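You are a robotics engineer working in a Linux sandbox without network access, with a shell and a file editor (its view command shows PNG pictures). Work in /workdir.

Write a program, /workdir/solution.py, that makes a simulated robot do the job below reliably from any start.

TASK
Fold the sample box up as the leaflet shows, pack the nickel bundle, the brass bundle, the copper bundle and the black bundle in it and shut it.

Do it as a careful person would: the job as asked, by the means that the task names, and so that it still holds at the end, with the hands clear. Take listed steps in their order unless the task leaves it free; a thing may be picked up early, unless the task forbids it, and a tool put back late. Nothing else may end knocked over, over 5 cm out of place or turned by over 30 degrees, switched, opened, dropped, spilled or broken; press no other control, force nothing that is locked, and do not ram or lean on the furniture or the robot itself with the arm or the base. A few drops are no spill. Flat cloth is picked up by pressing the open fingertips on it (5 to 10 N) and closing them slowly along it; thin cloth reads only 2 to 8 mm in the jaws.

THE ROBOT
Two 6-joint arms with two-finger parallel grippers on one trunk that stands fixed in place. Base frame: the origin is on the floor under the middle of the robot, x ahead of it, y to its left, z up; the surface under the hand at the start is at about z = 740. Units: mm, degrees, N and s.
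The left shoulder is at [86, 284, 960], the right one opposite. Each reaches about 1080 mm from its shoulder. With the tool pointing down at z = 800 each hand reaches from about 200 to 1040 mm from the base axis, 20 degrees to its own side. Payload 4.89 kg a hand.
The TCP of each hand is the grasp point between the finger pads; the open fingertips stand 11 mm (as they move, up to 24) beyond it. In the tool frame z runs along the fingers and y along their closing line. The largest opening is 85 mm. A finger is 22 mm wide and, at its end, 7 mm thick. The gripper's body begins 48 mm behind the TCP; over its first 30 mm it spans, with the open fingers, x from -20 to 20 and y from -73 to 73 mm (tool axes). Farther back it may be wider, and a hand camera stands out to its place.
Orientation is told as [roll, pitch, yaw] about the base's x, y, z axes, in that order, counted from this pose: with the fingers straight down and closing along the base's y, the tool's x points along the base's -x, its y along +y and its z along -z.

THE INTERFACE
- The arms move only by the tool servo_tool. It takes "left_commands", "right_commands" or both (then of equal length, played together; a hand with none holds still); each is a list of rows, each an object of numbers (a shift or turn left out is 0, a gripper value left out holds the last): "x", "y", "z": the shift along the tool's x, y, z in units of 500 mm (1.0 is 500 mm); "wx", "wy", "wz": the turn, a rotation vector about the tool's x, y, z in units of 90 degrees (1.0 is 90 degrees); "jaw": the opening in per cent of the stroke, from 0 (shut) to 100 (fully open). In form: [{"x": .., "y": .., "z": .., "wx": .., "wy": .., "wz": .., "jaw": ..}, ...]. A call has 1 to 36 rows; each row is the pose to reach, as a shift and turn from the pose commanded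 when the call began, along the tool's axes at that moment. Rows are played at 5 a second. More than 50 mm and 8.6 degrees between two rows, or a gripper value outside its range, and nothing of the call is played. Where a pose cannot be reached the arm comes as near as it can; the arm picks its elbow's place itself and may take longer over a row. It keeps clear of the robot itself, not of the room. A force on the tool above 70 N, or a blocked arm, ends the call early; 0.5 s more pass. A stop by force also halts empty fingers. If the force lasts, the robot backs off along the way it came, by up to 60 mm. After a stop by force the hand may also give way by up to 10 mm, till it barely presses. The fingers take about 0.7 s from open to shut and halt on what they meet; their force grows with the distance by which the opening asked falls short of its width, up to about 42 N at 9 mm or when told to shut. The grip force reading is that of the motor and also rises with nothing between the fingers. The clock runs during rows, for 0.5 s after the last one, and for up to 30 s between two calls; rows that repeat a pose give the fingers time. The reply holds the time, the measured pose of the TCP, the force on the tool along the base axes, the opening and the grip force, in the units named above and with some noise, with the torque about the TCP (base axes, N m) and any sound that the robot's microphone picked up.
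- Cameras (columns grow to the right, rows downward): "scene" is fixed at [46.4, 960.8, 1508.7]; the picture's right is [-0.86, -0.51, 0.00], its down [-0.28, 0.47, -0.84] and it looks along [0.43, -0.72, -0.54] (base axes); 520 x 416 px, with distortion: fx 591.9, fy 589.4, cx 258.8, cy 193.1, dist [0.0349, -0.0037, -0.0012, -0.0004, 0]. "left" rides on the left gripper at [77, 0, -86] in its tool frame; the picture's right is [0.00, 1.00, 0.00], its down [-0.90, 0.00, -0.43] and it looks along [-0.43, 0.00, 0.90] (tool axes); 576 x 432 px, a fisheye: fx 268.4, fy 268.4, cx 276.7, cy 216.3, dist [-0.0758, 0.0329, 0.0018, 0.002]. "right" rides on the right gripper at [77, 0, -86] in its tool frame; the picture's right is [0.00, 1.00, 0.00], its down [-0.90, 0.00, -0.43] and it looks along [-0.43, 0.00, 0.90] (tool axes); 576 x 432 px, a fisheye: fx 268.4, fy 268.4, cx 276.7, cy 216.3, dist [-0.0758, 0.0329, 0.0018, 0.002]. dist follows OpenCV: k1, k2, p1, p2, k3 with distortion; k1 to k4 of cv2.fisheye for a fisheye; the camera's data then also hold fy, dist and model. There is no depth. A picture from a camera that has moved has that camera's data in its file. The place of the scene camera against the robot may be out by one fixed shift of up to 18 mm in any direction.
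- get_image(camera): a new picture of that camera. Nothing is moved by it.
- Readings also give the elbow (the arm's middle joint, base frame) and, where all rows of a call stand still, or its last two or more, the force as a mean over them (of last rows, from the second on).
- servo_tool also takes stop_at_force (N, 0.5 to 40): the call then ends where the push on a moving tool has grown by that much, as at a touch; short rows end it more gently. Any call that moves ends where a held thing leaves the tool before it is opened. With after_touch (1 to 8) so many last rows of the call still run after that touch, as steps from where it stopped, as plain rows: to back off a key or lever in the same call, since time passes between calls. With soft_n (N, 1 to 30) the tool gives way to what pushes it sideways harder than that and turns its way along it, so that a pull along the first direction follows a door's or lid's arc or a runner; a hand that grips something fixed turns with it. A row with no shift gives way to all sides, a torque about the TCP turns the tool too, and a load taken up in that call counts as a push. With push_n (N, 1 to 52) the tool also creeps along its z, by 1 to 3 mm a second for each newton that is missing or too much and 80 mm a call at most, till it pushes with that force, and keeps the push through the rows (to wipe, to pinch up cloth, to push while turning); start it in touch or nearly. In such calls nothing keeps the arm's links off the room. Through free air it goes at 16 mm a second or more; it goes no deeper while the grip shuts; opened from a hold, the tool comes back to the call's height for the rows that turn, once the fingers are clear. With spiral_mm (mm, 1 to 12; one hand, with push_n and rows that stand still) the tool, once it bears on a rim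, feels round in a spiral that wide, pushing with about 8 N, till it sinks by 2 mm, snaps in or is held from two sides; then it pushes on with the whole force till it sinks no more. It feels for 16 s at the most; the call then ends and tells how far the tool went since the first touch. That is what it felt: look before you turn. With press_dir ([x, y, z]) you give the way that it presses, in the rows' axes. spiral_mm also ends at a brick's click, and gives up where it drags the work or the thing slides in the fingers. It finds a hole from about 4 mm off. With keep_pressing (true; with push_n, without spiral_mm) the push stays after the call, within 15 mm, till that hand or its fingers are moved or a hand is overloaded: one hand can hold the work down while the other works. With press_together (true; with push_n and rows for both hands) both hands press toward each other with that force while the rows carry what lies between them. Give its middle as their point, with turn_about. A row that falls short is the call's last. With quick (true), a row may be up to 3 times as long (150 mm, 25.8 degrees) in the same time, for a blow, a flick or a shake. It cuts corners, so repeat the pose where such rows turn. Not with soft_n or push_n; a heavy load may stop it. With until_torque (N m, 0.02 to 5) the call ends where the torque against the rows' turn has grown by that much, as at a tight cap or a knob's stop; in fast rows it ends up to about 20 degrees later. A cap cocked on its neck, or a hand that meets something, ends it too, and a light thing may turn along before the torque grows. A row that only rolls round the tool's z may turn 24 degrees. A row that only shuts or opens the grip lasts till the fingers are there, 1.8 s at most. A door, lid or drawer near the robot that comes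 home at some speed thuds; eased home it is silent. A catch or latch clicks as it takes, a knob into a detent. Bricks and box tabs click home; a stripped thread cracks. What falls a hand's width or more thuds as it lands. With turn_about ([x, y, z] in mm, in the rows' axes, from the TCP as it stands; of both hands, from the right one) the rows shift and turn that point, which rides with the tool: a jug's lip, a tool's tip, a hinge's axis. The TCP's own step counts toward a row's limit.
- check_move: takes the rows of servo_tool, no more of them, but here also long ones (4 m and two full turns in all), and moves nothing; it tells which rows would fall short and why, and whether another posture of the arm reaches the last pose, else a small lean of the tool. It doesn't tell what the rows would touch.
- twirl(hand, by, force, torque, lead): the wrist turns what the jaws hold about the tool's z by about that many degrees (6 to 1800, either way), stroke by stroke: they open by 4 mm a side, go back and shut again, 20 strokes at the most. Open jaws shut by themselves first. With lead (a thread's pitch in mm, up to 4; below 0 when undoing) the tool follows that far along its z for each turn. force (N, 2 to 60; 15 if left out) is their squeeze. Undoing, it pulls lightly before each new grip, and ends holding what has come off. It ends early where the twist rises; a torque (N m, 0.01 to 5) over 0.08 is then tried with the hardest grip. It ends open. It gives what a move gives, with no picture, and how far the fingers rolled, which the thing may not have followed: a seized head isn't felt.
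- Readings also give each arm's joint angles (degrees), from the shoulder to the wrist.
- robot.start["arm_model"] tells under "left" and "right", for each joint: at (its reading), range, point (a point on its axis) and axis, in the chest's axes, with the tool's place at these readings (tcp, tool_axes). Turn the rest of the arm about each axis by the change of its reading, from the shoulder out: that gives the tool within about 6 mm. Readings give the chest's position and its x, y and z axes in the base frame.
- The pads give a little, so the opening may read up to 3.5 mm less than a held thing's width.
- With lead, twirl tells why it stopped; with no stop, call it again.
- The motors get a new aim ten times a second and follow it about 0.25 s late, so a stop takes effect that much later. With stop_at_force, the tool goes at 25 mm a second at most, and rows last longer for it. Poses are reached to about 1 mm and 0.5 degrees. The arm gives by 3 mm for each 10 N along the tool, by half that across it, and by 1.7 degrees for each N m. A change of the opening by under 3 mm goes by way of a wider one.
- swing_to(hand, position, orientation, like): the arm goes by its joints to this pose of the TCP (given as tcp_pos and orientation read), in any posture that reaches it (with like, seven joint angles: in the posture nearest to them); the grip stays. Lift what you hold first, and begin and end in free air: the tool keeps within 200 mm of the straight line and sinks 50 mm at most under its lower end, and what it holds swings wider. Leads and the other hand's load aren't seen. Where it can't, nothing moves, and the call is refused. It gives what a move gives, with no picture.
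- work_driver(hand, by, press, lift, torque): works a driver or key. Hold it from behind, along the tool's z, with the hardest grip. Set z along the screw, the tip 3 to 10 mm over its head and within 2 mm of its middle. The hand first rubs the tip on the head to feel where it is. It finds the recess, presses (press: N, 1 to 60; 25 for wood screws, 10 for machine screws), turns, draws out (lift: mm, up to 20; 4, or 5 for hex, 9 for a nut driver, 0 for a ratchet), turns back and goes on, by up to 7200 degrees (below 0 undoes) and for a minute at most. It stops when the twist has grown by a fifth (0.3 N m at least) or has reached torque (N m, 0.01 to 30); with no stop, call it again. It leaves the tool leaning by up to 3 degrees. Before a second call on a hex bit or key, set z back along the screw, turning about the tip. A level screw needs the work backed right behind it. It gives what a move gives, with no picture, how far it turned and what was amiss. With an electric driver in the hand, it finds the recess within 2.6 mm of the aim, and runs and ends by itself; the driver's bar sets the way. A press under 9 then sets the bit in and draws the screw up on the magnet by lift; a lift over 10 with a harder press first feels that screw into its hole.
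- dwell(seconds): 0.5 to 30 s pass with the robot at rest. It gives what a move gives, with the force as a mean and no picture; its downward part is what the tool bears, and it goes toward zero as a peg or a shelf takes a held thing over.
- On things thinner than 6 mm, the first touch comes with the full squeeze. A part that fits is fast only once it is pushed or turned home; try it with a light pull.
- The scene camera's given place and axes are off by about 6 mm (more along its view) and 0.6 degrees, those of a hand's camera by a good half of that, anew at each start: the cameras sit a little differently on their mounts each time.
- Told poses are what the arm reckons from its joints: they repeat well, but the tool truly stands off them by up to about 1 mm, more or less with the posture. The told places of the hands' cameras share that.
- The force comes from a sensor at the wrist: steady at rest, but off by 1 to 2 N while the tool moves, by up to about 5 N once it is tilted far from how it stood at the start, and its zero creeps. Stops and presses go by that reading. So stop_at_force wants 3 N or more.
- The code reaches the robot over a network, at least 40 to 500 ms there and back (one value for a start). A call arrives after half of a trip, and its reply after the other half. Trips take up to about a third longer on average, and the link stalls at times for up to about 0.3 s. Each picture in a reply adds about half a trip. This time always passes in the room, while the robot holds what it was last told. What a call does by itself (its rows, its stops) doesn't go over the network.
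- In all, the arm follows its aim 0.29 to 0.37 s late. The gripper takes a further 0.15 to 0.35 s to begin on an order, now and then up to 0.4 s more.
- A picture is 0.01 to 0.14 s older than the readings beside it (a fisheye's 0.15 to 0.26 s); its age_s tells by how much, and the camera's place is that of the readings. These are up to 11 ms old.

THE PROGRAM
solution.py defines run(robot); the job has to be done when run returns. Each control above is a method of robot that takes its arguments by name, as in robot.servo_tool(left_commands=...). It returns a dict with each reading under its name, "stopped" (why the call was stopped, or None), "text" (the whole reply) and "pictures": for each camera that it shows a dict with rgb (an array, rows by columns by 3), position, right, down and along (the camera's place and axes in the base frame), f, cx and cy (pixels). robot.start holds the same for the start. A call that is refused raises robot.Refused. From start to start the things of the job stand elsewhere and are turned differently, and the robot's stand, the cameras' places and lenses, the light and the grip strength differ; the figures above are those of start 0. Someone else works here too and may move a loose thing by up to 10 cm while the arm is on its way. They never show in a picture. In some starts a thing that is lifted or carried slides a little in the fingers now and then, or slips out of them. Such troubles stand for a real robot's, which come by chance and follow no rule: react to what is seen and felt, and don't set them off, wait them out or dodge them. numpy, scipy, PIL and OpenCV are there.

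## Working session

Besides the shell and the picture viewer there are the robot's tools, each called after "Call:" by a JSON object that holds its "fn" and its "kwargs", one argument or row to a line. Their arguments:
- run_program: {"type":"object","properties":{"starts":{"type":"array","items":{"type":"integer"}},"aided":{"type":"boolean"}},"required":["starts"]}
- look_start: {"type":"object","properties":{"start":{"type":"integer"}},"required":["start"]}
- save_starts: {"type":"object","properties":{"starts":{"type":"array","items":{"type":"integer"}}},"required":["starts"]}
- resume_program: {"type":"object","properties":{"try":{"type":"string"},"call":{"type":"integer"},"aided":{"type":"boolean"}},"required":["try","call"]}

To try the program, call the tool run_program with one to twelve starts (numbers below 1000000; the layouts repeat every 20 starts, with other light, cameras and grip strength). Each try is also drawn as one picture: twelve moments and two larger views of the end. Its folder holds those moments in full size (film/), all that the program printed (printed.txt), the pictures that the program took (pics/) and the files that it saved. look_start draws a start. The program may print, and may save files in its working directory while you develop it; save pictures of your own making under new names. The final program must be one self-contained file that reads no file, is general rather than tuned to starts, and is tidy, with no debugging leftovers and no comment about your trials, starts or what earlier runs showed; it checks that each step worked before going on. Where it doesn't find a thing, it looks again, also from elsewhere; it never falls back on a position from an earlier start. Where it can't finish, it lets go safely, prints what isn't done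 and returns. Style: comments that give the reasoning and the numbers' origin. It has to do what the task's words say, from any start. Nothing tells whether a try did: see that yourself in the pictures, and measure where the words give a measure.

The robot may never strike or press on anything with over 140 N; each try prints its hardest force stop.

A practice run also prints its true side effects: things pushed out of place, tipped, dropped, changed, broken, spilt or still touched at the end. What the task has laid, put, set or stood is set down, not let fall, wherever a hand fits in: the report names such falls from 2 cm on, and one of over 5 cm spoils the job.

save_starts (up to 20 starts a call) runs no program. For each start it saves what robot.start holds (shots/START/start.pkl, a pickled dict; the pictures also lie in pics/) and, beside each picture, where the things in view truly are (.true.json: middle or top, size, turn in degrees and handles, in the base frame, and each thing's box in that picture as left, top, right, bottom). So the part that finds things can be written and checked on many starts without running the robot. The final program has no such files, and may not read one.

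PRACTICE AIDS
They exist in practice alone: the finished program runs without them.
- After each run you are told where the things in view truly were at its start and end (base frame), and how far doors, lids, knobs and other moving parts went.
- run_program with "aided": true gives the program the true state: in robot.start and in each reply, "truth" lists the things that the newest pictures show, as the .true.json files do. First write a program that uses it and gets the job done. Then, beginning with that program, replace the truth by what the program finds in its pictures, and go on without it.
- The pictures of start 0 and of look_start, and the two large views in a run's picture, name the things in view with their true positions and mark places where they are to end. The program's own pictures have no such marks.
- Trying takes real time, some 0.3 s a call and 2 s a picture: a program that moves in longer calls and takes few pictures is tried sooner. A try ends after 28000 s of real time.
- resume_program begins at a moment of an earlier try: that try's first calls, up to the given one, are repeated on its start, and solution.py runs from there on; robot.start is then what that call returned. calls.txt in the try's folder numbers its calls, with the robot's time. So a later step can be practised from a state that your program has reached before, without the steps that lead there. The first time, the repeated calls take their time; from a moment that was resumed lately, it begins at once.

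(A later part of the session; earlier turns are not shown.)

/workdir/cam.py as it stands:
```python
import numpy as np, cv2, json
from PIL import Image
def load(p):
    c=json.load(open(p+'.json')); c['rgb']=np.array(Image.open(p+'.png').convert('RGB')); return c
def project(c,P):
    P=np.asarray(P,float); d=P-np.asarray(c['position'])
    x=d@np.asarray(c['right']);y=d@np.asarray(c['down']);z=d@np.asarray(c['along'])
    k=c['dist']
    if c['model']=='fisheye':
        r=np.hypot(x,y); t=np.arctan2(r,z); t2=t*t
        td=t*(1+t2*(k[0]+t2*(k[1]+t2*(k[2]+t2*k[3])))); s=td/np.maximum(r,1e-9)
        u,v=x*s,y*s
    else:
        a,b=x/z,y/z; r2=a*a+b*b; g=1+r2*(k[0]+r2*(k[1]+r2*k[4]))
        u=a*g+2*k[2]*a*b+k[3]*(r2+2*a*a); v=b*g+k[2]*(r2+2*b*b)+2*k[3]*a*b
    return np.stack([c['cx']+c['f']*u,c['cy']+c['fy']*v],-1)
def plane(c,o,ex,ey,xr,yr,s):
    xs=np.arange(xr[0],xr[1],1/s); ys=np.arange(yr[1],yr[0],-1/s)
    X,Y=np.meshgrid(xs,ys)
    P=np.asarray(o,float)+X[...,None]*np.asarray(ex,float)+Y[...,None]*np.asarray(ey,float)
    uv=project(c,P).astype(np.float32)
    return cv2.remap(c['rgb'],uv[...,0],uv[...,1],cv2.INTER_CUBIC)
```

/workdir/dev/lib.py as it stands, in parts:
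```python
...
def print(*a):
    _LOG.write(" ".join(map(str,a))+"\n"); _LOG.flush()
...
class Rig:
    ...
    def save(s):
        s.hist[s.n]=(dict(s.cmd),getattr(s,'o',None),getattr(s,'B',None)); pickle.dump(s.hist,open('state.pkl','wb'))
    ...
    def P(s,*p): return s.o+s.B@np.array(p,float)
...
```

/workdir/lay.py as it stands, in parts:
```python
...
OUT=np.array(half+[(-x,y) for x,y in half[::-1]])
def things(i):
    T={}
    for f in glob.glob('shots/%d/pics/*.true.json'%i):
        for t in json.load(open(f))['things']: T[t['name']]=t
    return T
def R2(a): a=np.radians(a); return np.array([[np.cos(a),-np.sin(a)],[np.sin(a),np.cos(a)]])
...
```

Call:
{"fn": "run_program", "kwargs": {
  "starts": [17,0,13],
  "aided": true
}}

```text
start 17: the program ran to its end; ended at 59 s after 51 calls; force stops 0; side effects: none; picture: runs/030_start17/film.png
truly, at the start (base frame, mm): sample box middle [323.0, -87.0, 741.0], turned -174.0 degrees; nickel bundle middle [605.0, -73.0, 749.0], turned 166.0 degrees; sample box inside top [324.0, -89.0, 743.0], turned -174.0 degrees; brass bundle middle [496.0, 109.0, 749.0], turned 78.0 degrees; copper bundle middle [621.0, 100.0, 749.0], turned -34.0 degrees; black bundle middle [580.0, -174.0, 749.0], turned 116.0 degrees; green tray middle [660.0, -510.0, 755.0], turned -90.0 degrees; box leaflet middle [778.0, -93.0, 873.0], turned -90.0 degrees; sample box left lid wing middle [430.0, -256.0, 741.0], turned to 0.0 degrees (shut 90.0, open 0.0); sample box left front ear middle [411.0, 15.0, 741.0], turned to -0.0 degrees (shut 90.0, open 0.0); sample box lid flap middle [351.0, -343.0, 741.0], turned to 0.0 degrees (shut 90.0, open 0.0); sample box left back ear middle [430.0, -167.0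, 741.0], turned to 0.0 degrees (shut 90.0, open 0.0); sample box lid middle [342.0, -263.0, 741.0], turned to 0.0 degrees (shut 90.0, open 0.0); yellow cloth middle [382.0, -592.0, 756.0], its own corners [[398.0, -432.0, 741.0], [376.0, -516.0, 741.0], [285.0, -706.0, 741.0], [460.0, -598.0, 741.0]], 36% lying open
truly, at the end (base frame, mm): sample box middle [361.0, -46.0, 741.0], turned -177.0 degrees; nickel bundle middle [605.0, -73.0, 749.0], turned 166.0 degrees; sample box inside top [361.0, -48.0, 743.0], turned -177.0 degrees; brass bundle middle [496.0, 109.0, 749.0], turned 78.0 degrees; copper bundle middle [621.0, 100.0, 749.0], turned -34.0 degrees; black bundle middle [580.0, -174.0, 749.0], turned 116.0 degrees; sample box back wall middle [366.0, -137.0, 742.0], turned to 0.1 degrees (shut 90.0, open 0.0); sample box left side middle [459.0, -40.0, 742.0], turned to 0.4 degrees (shut 90.0, open 0.0); sample box left back ear middle [464.0, -130.0, 742.0], turned to 0.9 degrees (shut 90.0, open 0.0); sample box right side middle [263.0, -52.0, 742.0], turned to 0.3 degrees (shut 90.0, open 0.0); sample box front wall middle [356.0, 44.0, 742.0], turned to 0.1 degrees (shut 90.0, open 0.0); sample box right back ear middle [269.0, -142.0, 742.0], turned to 0.2 degrees (shut 90.0, open 0.0); sample box wall top middle [354.0, 69.0, 742.0], turned to -0.0 degrees (shut 90.0, open 0.0); sample box left front ear middle [453.0, 52.0, 742.0], turned to -0.0 degrees (shut 90.0, open 0.0); sample box lid middle [371.0, -222.0, 742.0], turned to -0.1 degrees (shut 90.0, open 0.0); sample box right front ear middle [258.0, 41.0, 742.0], turned to -0.0 degrees (shut 90.0, open 0.0)
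truly, parts that move: sample box left lid wing turns from 90 (shut) to 0 (open) degrees: 0 at the start, 0 to 0 on the way, 0 at the end; sample box left front ear turns from 90 (shut) to 0 (open) degrees: -0 at the start, -0 to -0 on the way, -0 at the end; sample box lid flap turns from 90 (shut) to 0 (open) degrees: 0 at the start, 0 to 0 on the way, 0 at the end; sample box left back ear turns from 90 (shut) to 0 (open) degrees: 0 at the start, 0 to 0.9 on the way, 0.9 at the end; sample box lid turns from 90 (shut) to 0 (open) degrees: 0 at the start, -0.1 to 0 on the way, -0.1 at the end; sample box left side turns from 90 (shut) to 0 (open) degrees: 0 at the start, 0 to 0.4 on the way, 0.4 at the end; sample box back wall turns from 90 (shut) to 0 (open) degrees: 0 at the start, 0 to 0.1 on the way, 0.1 at the end; sample box right lid wing turns from 90 (shut) to 0 (open) degrees: 0 at the start, 0 to 0 on the way, 0 at the end

start 0: the program ran to its end; ended at 59 s after 34 calls; force stops 0; side effects: none; picture: runs/030_start0/film.png
truly, at the start (base frame, mm): sample box middle [458.0, -19.0, 741.0], turned -35.0 degrees; nickel bundle middle [695.0, 134.0, 749.0], turned 13.0 degrees; sample box inside top [459.0, -18.0, 743.0], turned -35.0 degrees; brass bundle middle [644.0, 275.0, 749.0], turned -3.0 degrees; copper bundle middle [718.0, -100.0, 749.0], turned 3.0 degrees; black bundle middle [636.0, -118.0, 749.0], turned -45.0 degrees; sample box right front ear middle [484.0, -151.0, 741.0], turned to -0.0 degrees (shut 90.0, open 0.0); sample box lid flap middle [607.0, 191.0, 741.0], turned to 0.0 degrees (shut 90.0, open 0.0); sample box right side middle [538.0, -76.0, 741.0], turned to 0.0 degrees (shut 90.0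, open 0.0); sample box inner wall middle [377.0, -133.0, 741.0], turned to 0.0 degrees (shut 90.0, open 0.0); sample box wall top middle [391.0, -113.0, 741.0], turned to -0.0 degrees (shut 90.0, open 0.0); sample box front wall middle [406.0, -93.0, 741.0], turned to -0.0 degrees (shut 90.0, open 0.0); sample box left lid wing middle [490.0, 178.0, 741.0], turned to 0.0 degrees (shut 90.0, open 0.0); sample box lid middle [560.0, 125.0, 741.0], turned to 0.0 degrees (shut 90.0, open 0.0); sample box right back ear middle [590.0, -2.0, 741.0], turned to 0.0 degrees (shut 90.0, open 0.0); sample box right lid wing middle [633.0, 76.0, 741.0], turned to 0.0 degrees (shut 90.0, open 0.0)
truly, at the end (base frame, mm): sample box middle [457.0, -19.0, 741.0], turned -35.0 degrees; nickel bundle middle [695.0, 134.0, 749.0], turned 13.0 degrees; sample box inside top [458.0, -17.0, 743.0], turned -35.0 degrees; brass bundle middle [644.0, 275.0, 749.0], turned -3.0 degrees; copper bundle middle [718.0, -100.0, 749.0], turned 3.0 degrees; black bundle middle [636.0, -118.0, 749.0], turned -45.0 degrees; sample box back wall middle [509.0, 56.0, 742.0], turned to 0.0 degrees (shut 90.0, open 0.0); sample box left side middle [376.0, 37.0, 742.0], turned to 0.0 degrees (shut 90.0, open 0.0); sample box left back ear middle [428.0, 111.0, 742.0], turned to 0.0 degrees (shut 90.0, open 0.0); sample box right side middle [538.0, -75.0, 742.0], turned to 0.0 degrees (shut 90.0, open 0.0); sample box right back ear middle [589.0, 0.0, 742.0], turned to 0.0 degrees (shut 90.0, open 0.0); sample box lid middle [558.0, 126.0, 742.0], turned to -0.0 degrees (shut 90.0, open 0.0); sample box front wall middle [405.0, -93.0, 741.0], turned to 0.0 degrees (shut 90.0, open 0.0); sample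 box left lid wing middle [487.0, 179.0, 742.0], turned to 0.0 degrees (shut 90.0, open 0.0); sample box left front ear middle [324.0, -39.0, 742.0], turned to -0.0 degrees (shut 90.0, open 0.0); sample box wall top middle [391.0, -114.0, 742.0], turned to -0.0 degrees (shut 90.0, open 0.0)
truly, parts that move: sample box right front ear turns from 90 (shut) to 0 (open) degrees: -0 at the start, -0 to -0 on the way, -0 at the end; sample box lid flap turns from 90 (shut) to 0 (open) degrees: 0 at the start, 0 to 0 on the way, 0 at the end; sample box right side turns from 90 (shut) to 0 (open) degrees: 0 at the start, 0 to 0 on the way, 0 at the end; sample box inner wall turns from 90 (shut) to 0 (open) degrees: 0 at the start, 0 to 0 on the way, 0 at the end; sample box wall top turns from 90 (shut) to 0 (open) degrees: -0 at the start, -0 to -0 on the way, -0 at the end; sample box front wall turns from 90 (shut) to 0 (open) degrees: -0 at the start, -0 to -0 on the way, 0 at the end; sample box left lid wing turns from 90 (shut) to 0 (open) degrees: 0 at the start, 0 to 0 on the way, 0 at the end; sample box lid turns from 90 (shut) to 0 (open) degrees: 0 at the start, 0 to 0 on the way, -0 at the end

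start 13: the program ran to its end; ended at 63 s after 34 calls; force stops 0; side effects: none; picture: runs/030_start13/film.png
truly, at the start (base frame, mm): sample box middle [446.0, -1.0, 741.0], turned 153.0 degrees; nickel bundle middle [673.0, 295.0, 749.0], turned 77.0 degrees; sample box inside top [445.0, -3.0, 743.0], turned 153.0 degrees; brass bundle middle [676.0, 54.0, 749.0], turned 164.0 degrees; copper bundle middle [646.0, -51.0, 749.0], turned -164.0 degrees; black bundle middle [590.0, -180.0, 749.0], turned -20.0 degrees; sample box left back ear middle [492.0, -126.0, 741.0], turned to 0.0 degrees (shut 90.0, open 0.0); sample box left lid wing middle [443.0, -201.0, 741.0], turned to 0.0 degrees (shut 90.0, open 0.0); sample box inner wall middle [510.0, 124.0, 741.0], turned to 0.0 degrees (shut 90.0, open 0.0); sample box wall top middle [498.0, 102.0, 741.0], turned to 0.0 degrees (shut 90.0, open 0.0); green tray middle [760.0, -410.0, 755.0], turned -90.0 degrees; sample box left side middle [533.0, -46.0, 741.0], turned to -0.0 degrees (shut 90.0, open 0.0); sample box front wall middle [487.0, 80.0, 741.0], turned to -0.0 degrees (shut 90.0, open 0.0); sample box right front ear middle [401.0, 126.0, 741.0], turned to -0.0 degrees (shut 90.0, open 0.0); sample box left front ear middle [575.0, 37.0, 741.0], turned to -0.0 degrees (shut 90.0, open 0.0); yellow cloth middle [482.0, -492.0, 756.0], its own corners [[497.0, -332.0, 741.0], [476.0, -416.0, 741.0], [385.0, -606.0, 741.0], [559.0, -498.0, 741.0]], 36% lying open
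truly, at the end (base frame, mm): sample box middle [439.0, 0.0, 741.0], turned 155.0 degrees; nickel bundle middle [673.0, 295.0, 749.0], turned 77.0 degrees; sample box inside top [438.0, -2.0, 743.0], turned 155.0 degrees; brass bundle middle [676.0, 54.0, 749.0], turned 164.0 degrees; copper bundle middle [646.0, -51.0, 749.0], turned -164.0 degrees; black bundle middle [590.0, -180.0, 749.0], turned -20.0 degrees; sample box back wall middle [400.0, -83.0, 741.0], turned to 0.0 degrees (shut 90.0, open 0.0); sample box right back ear middle [312.0, -41.0, 742.0], turned to 0.1 degrees (shut 90.0, open 0.0); sample box right side middle [350.0, 41.0, 742.0], turned to 0.1 degrees (shut 90.0, open 0.0); sample box left back ear middle [490.0, -123.0, 742.0], turned to 0.2 degrees (shut 90.0, open 0.0); sample box lid middle [365.0, -160.0, 742.0], turned to 0.0 degrees (shut 90.0, open 0.0); sample box left side middle [528.0, -42.0, 742.0], turned to 0.1 degrees (shut 90.0, open 0.0); sample box right lid wing middle [283.0, -126.0, 742.0], turned to 0.0 degrees (shut 90.0, open 0.0); sample box front wall middle [477.0, 82.0, 742.0], turned to 0.0 degrees (shut 90.0, open 0.0); sample box left lid wing middle [443.0, -200.0, 742.0], turned to 0.0 degrees (shut 90.0, open 0.0); sample box right front ear middle [389.0, 125.0, 742.0], turned to -0.0 degrees (shut 90.0, open 0.0)
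truly, parts that move: sample box left back ear turns from 90 (shut) to 0 (open) degrees: 0 at the start, 0 to 0.2 on the way, 0.2 at the end; sample box left lid wing turns from 90 (shut) to 0 (open) degrees: 0 at the start, 0 to 0 on the way, 0 at the end; sample box inner wall turns from 90 (shut) to 0 (open) degrees: 0 at the start, 0 to 0 on the way, 0 at the end; sample box wall top turns from 90 (shut) to 0 (open) degrees: 0 at the start, 0 to 0 on the way, -0 at the end; sample box left side turns from 90 (shut) to 0 (open) degrees: -0 at the start, -0 to 0.1 on the way, 0.1 at the end; sample box front wall turns from 90 (shut) to 0 (open) degrees: -0 at the start, -0 to -0 on the way, 0 at the end; sample box right front ear turns from 90 (shut) to 0 (open) degrees: -0 at the start, -0 to -0 on the way, -0 at the end; sample box left front ear turns from 90 (shut) to 0 (open) degrees: -0 at the start, -0 to -0 on the way, -0 at the end
```

```bash
cd /workdir; for d in $(ls -d runs/* | tail -3); do echo $d; grep -v "^#.* go " $d/log.txt | cut -c1-330| grep -v "look" | head -60; done
```

```text
runs/030_start0
#1 2s/2  | L e(-0.1,-0.6,-0.1) F(-0.6,0.2,-0.2) j0 | R e(0.2,-0.2,-0.4) F(0.3,0.2,0.4) j0 | box=458,-19,741,y-35,t0  
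#4 5s/8  | L e(-0.2,-0.0,0.3) F(0.4,0.3,0.6) j0 | R e(-0.3,-0.1,-0.2) F(0.3,1.0,0.8) j0 |   
#27 44s/58 jaw | L e(0.1,-0.1,0.2) F(0.3,0.5,0.8) j71 |   
#30 52s/65 press | L e(0.6,-0.3,-2.5) F(-1.9,-0.3,10.0) j71 |   
#31 55s/71 drag | L e(1.5,0.2,-0.3) F(3.4,-0.1,10.2) j72 |   
time_s: 55.0
left_tcp_pos: [471.2, 24.8, 759.0]
left_orientation: [-0.3, 0.1, 34.5]
left_contact_force: [2.7, -2.0, 10.2]
left_moment: [-0.14, -0.02, -0.17]
left_opening: 71.7
left_grasp_force: 4.7
left_joint angles: [30.1, 32.1, 0.0, 112.5, 144.8, 89.7, 64.6]
left_elbow: [252.0, 299.8, 1319.9]
right_tcp_pos: [349.9, -520.5, 1050.6]
right_orientation: [0.1, 0.2, 0.1]
right_contact_force: [0.7, -0.1, 0.1]
right_moment: [0.05, 0.11, -0.05]
right_opening: 0.0
right_grasp_force: 23.0
right_joint angles: [-44.9, -30.1, 0.0, 125.2, 94.9, 90.1, -44.9]
right_elbow: [-85.9, -265.0, 1328.0]
left joints allow a turn about the tool's z of: [240.0, -110.0]
chest position: [-0.2, -0.1, 959.9]
chest axes: [[1.0, 0.0, 0.0001], [0.0, 1.0, 0.0001], [-0.0001, -0.0001, 1.0]]
#32 56s/73 up | L e(-2.8,-0.0,-86.8) F(0.2,0.3,0.2) j70 | box=457,-19,741,y-35,t0 STOP in row 3 (left hand): the held thing left the tool; the comman 
time_s: 56.1
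left_tcp_pos: [468.9, 26.4, 772.2]
left_orientation: [0.1, 0.3, 34.7]
left_contact_force: [0.3, 0.1, 0.2]
left_moment: [-0.01, 0.05, 0.02]
left_opening: 70.5
left_grasp_force: 0.0
left_joint angles: [30.1, 30.4, 0.0, 112.3, 142.5, 89.8, 64.9]
left_elbow: [243.0, 305.9, 1326.1]
right_tcp_pos: [349.5, -520.3, 1050.8]
right_orientation: [0.1, 0.2, 0.1]
right_contact_force: [-0.2, -0.3, -0.1]
right_moment: [0.06, 0.0, -0.04]
right_opening: 0.0
right_grasp_force: 23.0
right_joint angles: [-44.8, -30.1, 0.0, 125.2, 94.9, 90.1, -44.9]
right_elbow: [-85.9, -265.0, 1328.0]
left joints allow a turn about the tool's z of: [240.0, -110.0]
chest position: [-0.6, 0.1, 959.9]
chest axes: [[1.0, 0.0001, 0.0005], [-0.0001, 1.0, -0.0001], [-0.0005, 0.0001, 1.0]]
stopped in row 3 (left hand): the held thing left the tool; the commanded pose is now the measured one
#33 58s/74 jaw | L e(0.2,0.0,-0.3) F(-0.1,0.2,0.4) j0 |   
runs/030_start13
#1 2s/2  | L e(0.8,0.3,0.2) F(-0.1,-0.0,-0.3) j0 | R e(0.4,0.9,0.0) F(-1.1,-0.0,0.6) j0 | box=446,-1,741,y153,t0  
#4 5s/9  | L e(0.1,0.2,-0.2) F(-0.1,-0.4,0.4) j0 | R e(0.0,-0.2,-0.6) F(0.3,-1.1,0.4) j0 |   
#27 49s/64 jaw | L e(-0.0,-0.1,0.4) F(-0.1,-0.5,0.3) j71 |   
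#30 56s/71 press | L e(-0.3,0.1,-2.8) F(2.5,-0.7,10.7) j71 |   
#31 59s/76 drag | L e(-1.5,-0.1,-0.2) F(-3.2,0.3,8.1) j71 | box=439,-1,741,y155,t0  
time_s: 59.2
left_tcp_pos: [402.7, -50.8, 758.8]
left_orientation: [-0.5, -0.3, 26.8]
left_contact_force: [2.7, -1.7, 8.1]
left_moment: [-0.13, -0.03, -0.08]
left_opening: 71.4
left_grasp_force: 2.9
left_joint angles: [40.7, 33.2, 0.0, 110.5, 144.2, 90.0, 67.4]
left_elbow: [232.0, 262.9, 1316.1]
right_tcp_pos: [349.4, -519.9, 1049.7]
right_orientation: [-0.1, 0.2, 0.0]
right_contact_force: [0.3, 0.2, 0.7]
right_moment: [-0.03, 0.05, 0.0]
right_opening: 0.0
right_grasp_force: 33.2
right_joint angles: [-44.8, -30.3, 0.0, 125.4, 95.1, 90.2, -44.8]
right_elbow: [-87.0, -264.2, 1327.1]
left joints allow a turn about the tool's z of: [240.0, -100.0]
chest position: [-0.1, 0.1, 960.2]
chest axes: [[1.0, 0.0, 0.0001], [0.0, 1.0, 0.0], [-0.0001, 0.0, 1.0]]
#32 60s/79 up | L e(0.9,-1.5,-88.1) F(-1.3,-0.9,-0.4) j71 | box=439,0,741,y155,t0 STOP in row 3 (left hand): the held thing left the tool; the comman 
time_s: 60.4
left_tcp_pos: [402.6, -49.1, 770.7]
left_orientation: [0.2, 0.0, 26.9]
left_contact_force: [1.6, 0.2, -0.4]
left_moment: [-0.04, 0.15, 0.0]
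left_opening: 70.6
left_grasp_force: 0.0
left_joint angles: [40.6, 31.7, 0.0, 110.2, 141.8, 90.1, 67.5]
left_elbow: [225.0, 270.0, 1321.8]
right_tcp_pos: [350.9, -520.2, 1048.7]
right_orientation: [0.0, 0.3, 0.0]
right_contact_force: [0.8, 0.1, -0.2]
right_moment: [-0.03, 0.05, 0.01]
right_opening: 0.0
right_grasp_force: 32.9
right_joint angles: [-44.8, -30.3, 0.0, 125.4, 95.1, 90.2, -44.8]
right_elbow: [-87.0, -264.2, 1327.1]
left joints allow a turn about the tool's z of: [240.0, -100.0]
chest position: [0.9, -0.3, 960.0]
chest axes: [[1.0, 0.0002, -0.0011], [-0.0002, 1.0, 0.0004], [0.0011, -0.0004, 1.0]]
stopped in row 3 (left hand): the held thing left the tool; the commanded pose is now the measured one
#33 62s/81 jaw | L e(1.0,0.9,-0.5) F(0.2,-0.1,0.1) j0 |   
runs/030_start17
#1 2s/2  | L e(0.0,0.4,-0.2) F(0.5,0.2,-0.5) j0 | R e(0.5,-0.7,-0.3) F(0.9,-0.1,-0.3) j0 | box=323,-87,741,y-174,t0  
#4 5s/9  | L e(0.0,1.0,0.0) F(0.9,0.0,-0.3) j0 | R e(0.5,-0.9,-0.4) F(-0.4,0.4,0.4) j0 |   
0 -250 right hand would fall short: row 4, 5, 6, 7, 8, 9, 10 (row 4: the arm would meet the robot's body; short by 15.0 mm and 0.0 degrees; no clear posture reaches the last pose from here)
0 -100 right hand would fall short: row 9, 10 (row 9: the arm would meet the robot's body; short by 18.0 mm and 0.0 degrees; no clear posture reaches the last pose from here)
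0 0 right hand would fall short: row 9, 10 (row 9: the arm would meet the robot's body; short by 18.0 mm and 0.0 degrees; no clear posture reaches the last pose from here)
0 150 right hand would fall short: row 9, 10 (row 9: the arm would meet the robot's body; short by 18.0 mm and 0.0 degrees; no clear posture reaches the last pose from here)
90 -250 right hand would fall short: row 4, 5, 6, 7, 8, 9, 10 (row 4: the arm would meet the robot's body; short by 15.0 mm and 0.0 degrees; no clear posture reaches the last pose from here)
90 -100 right hand would fall short: row 8, 9, 10 (row 8: the arm would meet the robot's body; short by 20.0 mm and 0.0 degrees; no clear posture reaches the last pose from here)
90 0 right hand would fall short: row 8, 9, 10 (row 8: the arm would meet the robot's body; short by 20.0 mm and 0.0 degrees; no clear posture reaches the last pose from here)
90 150 right hand would fall short: row 8, 9, 10 (row 8: the arm would meet the robot's body; short by 20.0 mm and 0.0 degrees; no clear posture reaches the last pose from here)
-90 -250 right hand would fall short: row 4, 5, 6, 7, 8, 9, 10 (row 4: the arm would meet the robot's body; short by 15.0 mm and 0.0 degrees; no clear posture reaches the last pose from here)
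-90 -100 right hand would fall short: row 8, 9, 10 (row 8: the arm would meet the robot's body; short by 20.0 mm and 0.0 degrees; no clear posture reaches the last pose from here)
-90 0 right hand would fall short: row 8, 9, 10 (row 8: the arm would meet the robot's body; short by 20.0 mm and 0.0 degrees; no clear posture reaches the last pose from here)
-90 150 right hand would fall short: row 8, 9, 10 (row 8: the arm would meet the robot's body; short by 20.0 mm and 0.0 degrees; no clear posture reaches the last pose from here)
170 -250 right hand would fall short: row 4, 5, 6, 7, 8, 9, 10 (row 4: the arm would meet the robot's body; short by 15.0 mm and 0.0 degrees; no clear posture reaches the last pose from here)
170 -100 right hand would fall short: row 9, 10 (row 9: the arm would meet the robot's body; short by 23.0 mm and 0.0 degrees; no clear posture reaches the last pose from here)
170 0 right hand would fall short: row 9, 10 (row 9: the arm would meet the robot's body; short by 23.0 mm and 0.0 degrees; no clear posture reaches the last pose from here)
170 150 right hand would fall short: row 9, 10 (row 9: the arm would meet the robot's body; short by 23.0 mm and 0.0 degrees; no clear posture reaches the last pose from here)
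#44 47s/68 jaw | R e(-0.1,-0.1,-0.3) F(0.6,-0.3,-0.1) j70 |   
#47 52s/73 press | R e(-0.1,-0.3,-3.3) F(2.6,1.2,9.4) j71 |   
#48 55s/81 drag | R e(0.6,1.0,-0.4) F(2.9,4.3,10.5) j72 | LBE=1 box=361,-47,741,y-177,t0  
time_s: 55.2
left_tcp_pos: [349.6, 519.2, 1050.1]
left_orientation: [0.0, 0.0, 0.1]
left_contact_force: [-0.5, 0.1, 0.1]
left_moment: [-0.01, -0.06, -0.01]
left_opening: 0.0
left_grasp_force: 29.0
left_joint angles: [-44.8, -30.4, 0.0, 125.4, 95.1, 90.0, -44.7]
left_elbow: [-87.0, 262.9, 1327.0]
right_tcp_pos: [373.3, -72.5, 758.1]
right_orientation: [-0.5, 0.1, -6.0]
right_contact_force: [-2.4, -4.6, 10.5]
right_moment: [-0.09, 0.0, 0.0]
right_opening: 71.5
right_grasp_force: 4.3
right_joint angles: [31.5, 23.7, 0.0, 129.0, 152.3, 90.4, 37.5]
right_elbow: [201.9, -325.1, 1349.0]
right joints allow a turn about the tool's z of: [130.0, -210.0]
chest position: [-0.3, -0.0, 959.9]
chest axes: [[1.0, 0.0, 0.0002], [0.0, 1.0, 0.0], [-0.0002, 0.0, 1.0]]
#49 56s/84 up | R e(-0.9,-1.1,-85.5) F(-0.5,0.2,-1.3) j70 | box=361,-46,741,y-177,t0 STOP in row 3 (right hand): the held thing left the tool; the comma 
time_s: 56.2
left_tcp_pos: [350.7, 519.5, 1049.3]
left_orientation: [-0.1, 0.1, 0.2]
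left_contact_force: [0.7, 0.9, -0.8]
left_moment: [-0.12, 0.08, 0.0]
left_opening: 0.0
left_grasp_force: 28.3
left_joint angles: [-44.9, -30.3, 0.0, 125.5, 95.1, 90.0, -44.7]
left_elbow: [-87.1, 264.0, 1327.1]
right_tcp_pos: [374.1, -71.3, 772.6]
right_orientation: [-0.2, 0.2, -6.0]
right_contact_force: [0.5, -0.1, -1.3]
right_moment: [0.02, 0.03, 0.02]
right_opening: 70.4
right_grasp_force: 0.0
right_joint angles: [31.4, 21.5, 0.0, 128.7, 149.9, 90.0, 37.4]
right_elbow: [188.8, -333.1, 1354.9]
right joints allow a turn about the tool's z of: [130.0, -210.0]
```

```bash
cd /workdir; cat > plan.py <<'E'
from lay import *
import sys
def rect(x0,x1,y0,y1,st=7):
    return np.array([(x,y) for x in np.linspace(x0,x1,max(2,int((x1-x0)/st)+1)) for y in np.linspace(y0,y1,max(2,int((y1-y0)/st)+1))])
def dens(P,st=8):
    return np.vstack([np.linspace(a,b,int(np.linalg.norm(b-a)/st)+2) for a,b in zip(P,np.roll(P,-1,0))])
O=dens(OUT)
FAR=rect(-149,-120,-14,44); REST=np.vstack([rect(-115,-80,100,128),rect(-115,-80,-128,-100),rect(-14,14,-189,-160),rect(-137,-107,161,214),rect(-14,14,276,305),rect(-122,-107,100,220)])
LID=np.array([(138,0),(112,120),(126,175),(60,265),(0,295),(0,330)]); FRONT=np.array([(0,-170),(112,-125),(38,-260)])
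def frames(x,y,yaw):
    ey=np.stack([-np.sin(np.radians(yaw)),np.cos(np.radians(yaw))],-1); ex=np.stack([ey[...,1],-ey[...,0]],-1); ex=ex*-np.sign(ex[...,:1])
    return np.stack([x,y],-1),ex,ey
def world(F,P): return F[0][...,None,:]+F[1][...,None,:]*P[:,:1]+F[2][...,None,:]*P[:,1:]
def clear(F,P,T):
    W=world(F,P); d=1e9
    for n in('nickel','brass','copper','black'):
        t=T[n+' bundle']; q=abs((W-t['centre'][:2])@R2(t['yaw']))-[8.5,43]
        d=np.minimum(d,(np.linalg.norm(np.maximum(q,0),axis=-1)+np.minimum(q.max(-1),0)).min(-1))
    return d
def reach(F,P,s):
    W=world(F,P); return np.minimum(W[...,0]-180,np.linalg.norm(W-[60,420*s],axis=-1)-265).min(-1)
for i in range(20):
    T=things(i); b=T['sample box']; x,y=b['centre'][:2]; yaw=b['yaw']; s=1 if abs(yaw)<90 else -1
    F=frames(np.array(x),np.array(y),np.array(yaw))
    n0=reach(F,LID[:1],s); f0=clear(F,FAR,T)
    dx,dy,da=[a.ravel() for a in np.meshgrid(np.arange(-60,61,10),np.arange(-60,61,10),np.arange(-28,29,4))]
    G=frames(x+dx,y+dy,yaw+da)
    c=clear(G,np.vstack([O,REST,FAR]),T); r=np.minimum(reach(G,LID,s),reach(G,FRONT,-s))
    cost=np.hypot(dx,dy)/10+abs(da)/8+np.maximum(0,16-c)**2/10+np.maximum(0,25-r)**2/30
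    k=cost.argmin(); k0=np.flatnonzero((dx==0)&(dy==0)&(da==0))[0]
    print('%2d near %4.0f far %4.0f | here c %4.0f r %4.0f | move %d %d %d c %.0f r %.0f'%(i,n0,f0,c[k0],r[k0],dx[k],dy[k],da[k],c[k],r[k]))
E
python plan.py
```

```text
 0 near  165 far   38 | here c    2 r   37 | move 0 0 8 c 14 r 44
 1 near  155 far   11 | here c    8 r   23 | move -10 0 4 c 16 r 27
 2 near  123 far    9 | here c   -8 r   80 | move -20 0 -12 c 19 r 26
 3 near   26 far   54 | here c   17 r  -49 | move -10 -50 -12 c 10 r 7
 4 near   45 far   16 | here c   16 r  -36 | move 10 -60 -16 c 18 r 17
 5 near   33 far   56 | here c   20 r  -54 | move 10 10 20 c 22 r 24
 6 near   65 far    4 | here c   -8 r    8 | move -20 60 0 c 17 r 23
 7 near  146 far   40 | here c   35 r   96 | move 0 0 0 c 35 r 96
 8 near   81 far   39 | here c    7 r   -6 | move 0 0 -28 c 20 r 28
 9 near  143 far   83 | here c    1 r   19 | move 0 0 -4 c 14 r 32
10 near  138 far   -2 | here c   -6 r   52 | move -20 0 -4 c 16 r 41
11 near   19 far   51 | here c   12 r  -34 | move 20 -10 -12 c 22 r 27
12 near   90 far   71 | here c   55 r  -43 | move 0 0 28 c 24 r 25
13 near  143 far   48 | here c   46 r    2 | move 0 0 8 c 40 r 33
14 near   91 far   27 | here c    8 r   60 | move 0 0 -4 c 20 r 67
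15 near   58 far   30 | here c   29 r  -73 | move 10 10 24 c 17 r 22
16 near  101 far   13 | here c   13 r   47 | move 0 0 0 c 13 r 47
17 near    6 far   93 | here c   64 r  -51 | move 50 40 0 c 12 r 12
18 near   14 far   45 | here c   17 r  -24 | move 20 40 4 c 12 r 26
19 near  175 far   49 | here c   -8 r   69 | move 0 0 -12 c 15 r 113
```

```bash
cd /workdir; cat > M <<'E'
#!/usr/bin/env python3
import sys,glob,os
from PIL import Image
d=sorted(glob.glob('/workdir/runs/*/'))[-1]
a=sys.argv[1:]
if a and a[0].startswith('@'):
    k=a[0][1:].split('/'); d=glob.glob('/workdir/runs/%s_start%s/'%(k[0],k[1] if len(k)>1 else '*'))[0]; a=a[1:]
fs=[f for f in sorted(glob.glob(d+'pics/*.png')) if not os.path.basename(f).startswith('000')]
if a: fs=[fs[int(i)] for i in a]
n=min(3,len(fs)); W=Image.new('RGB',(576*n,432*((len(fs)+n-1)//n)))
for i,p in enumerate(fs): W.paste(Image.open(p),((i%n)*576,(i//n)*432)); print(os.path.basename(p),end=' ')
W.save('/workdir/pics/t.png')
E
./M @030/13 0 1 2 3 4 5 6 7 8; ls runs/030_start13/pics | head -20
```

```text
002_left.png 003_right.png 007_left.png 010_left.png 012_left.png 015_left.png 017_left.png 020_left.png 022_left.png 000_left.json
000_left.png
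000_right.json
000_right.png
000_scene.json
000_scene.png
002_left.json
002_left.png
003_right.json
003_right.png
007_left.json
007_left.png
010_left.json
010_left.png
012_left.json
012_left.png
015_left.json
015_left.png
017_left.json
017_left.png
```

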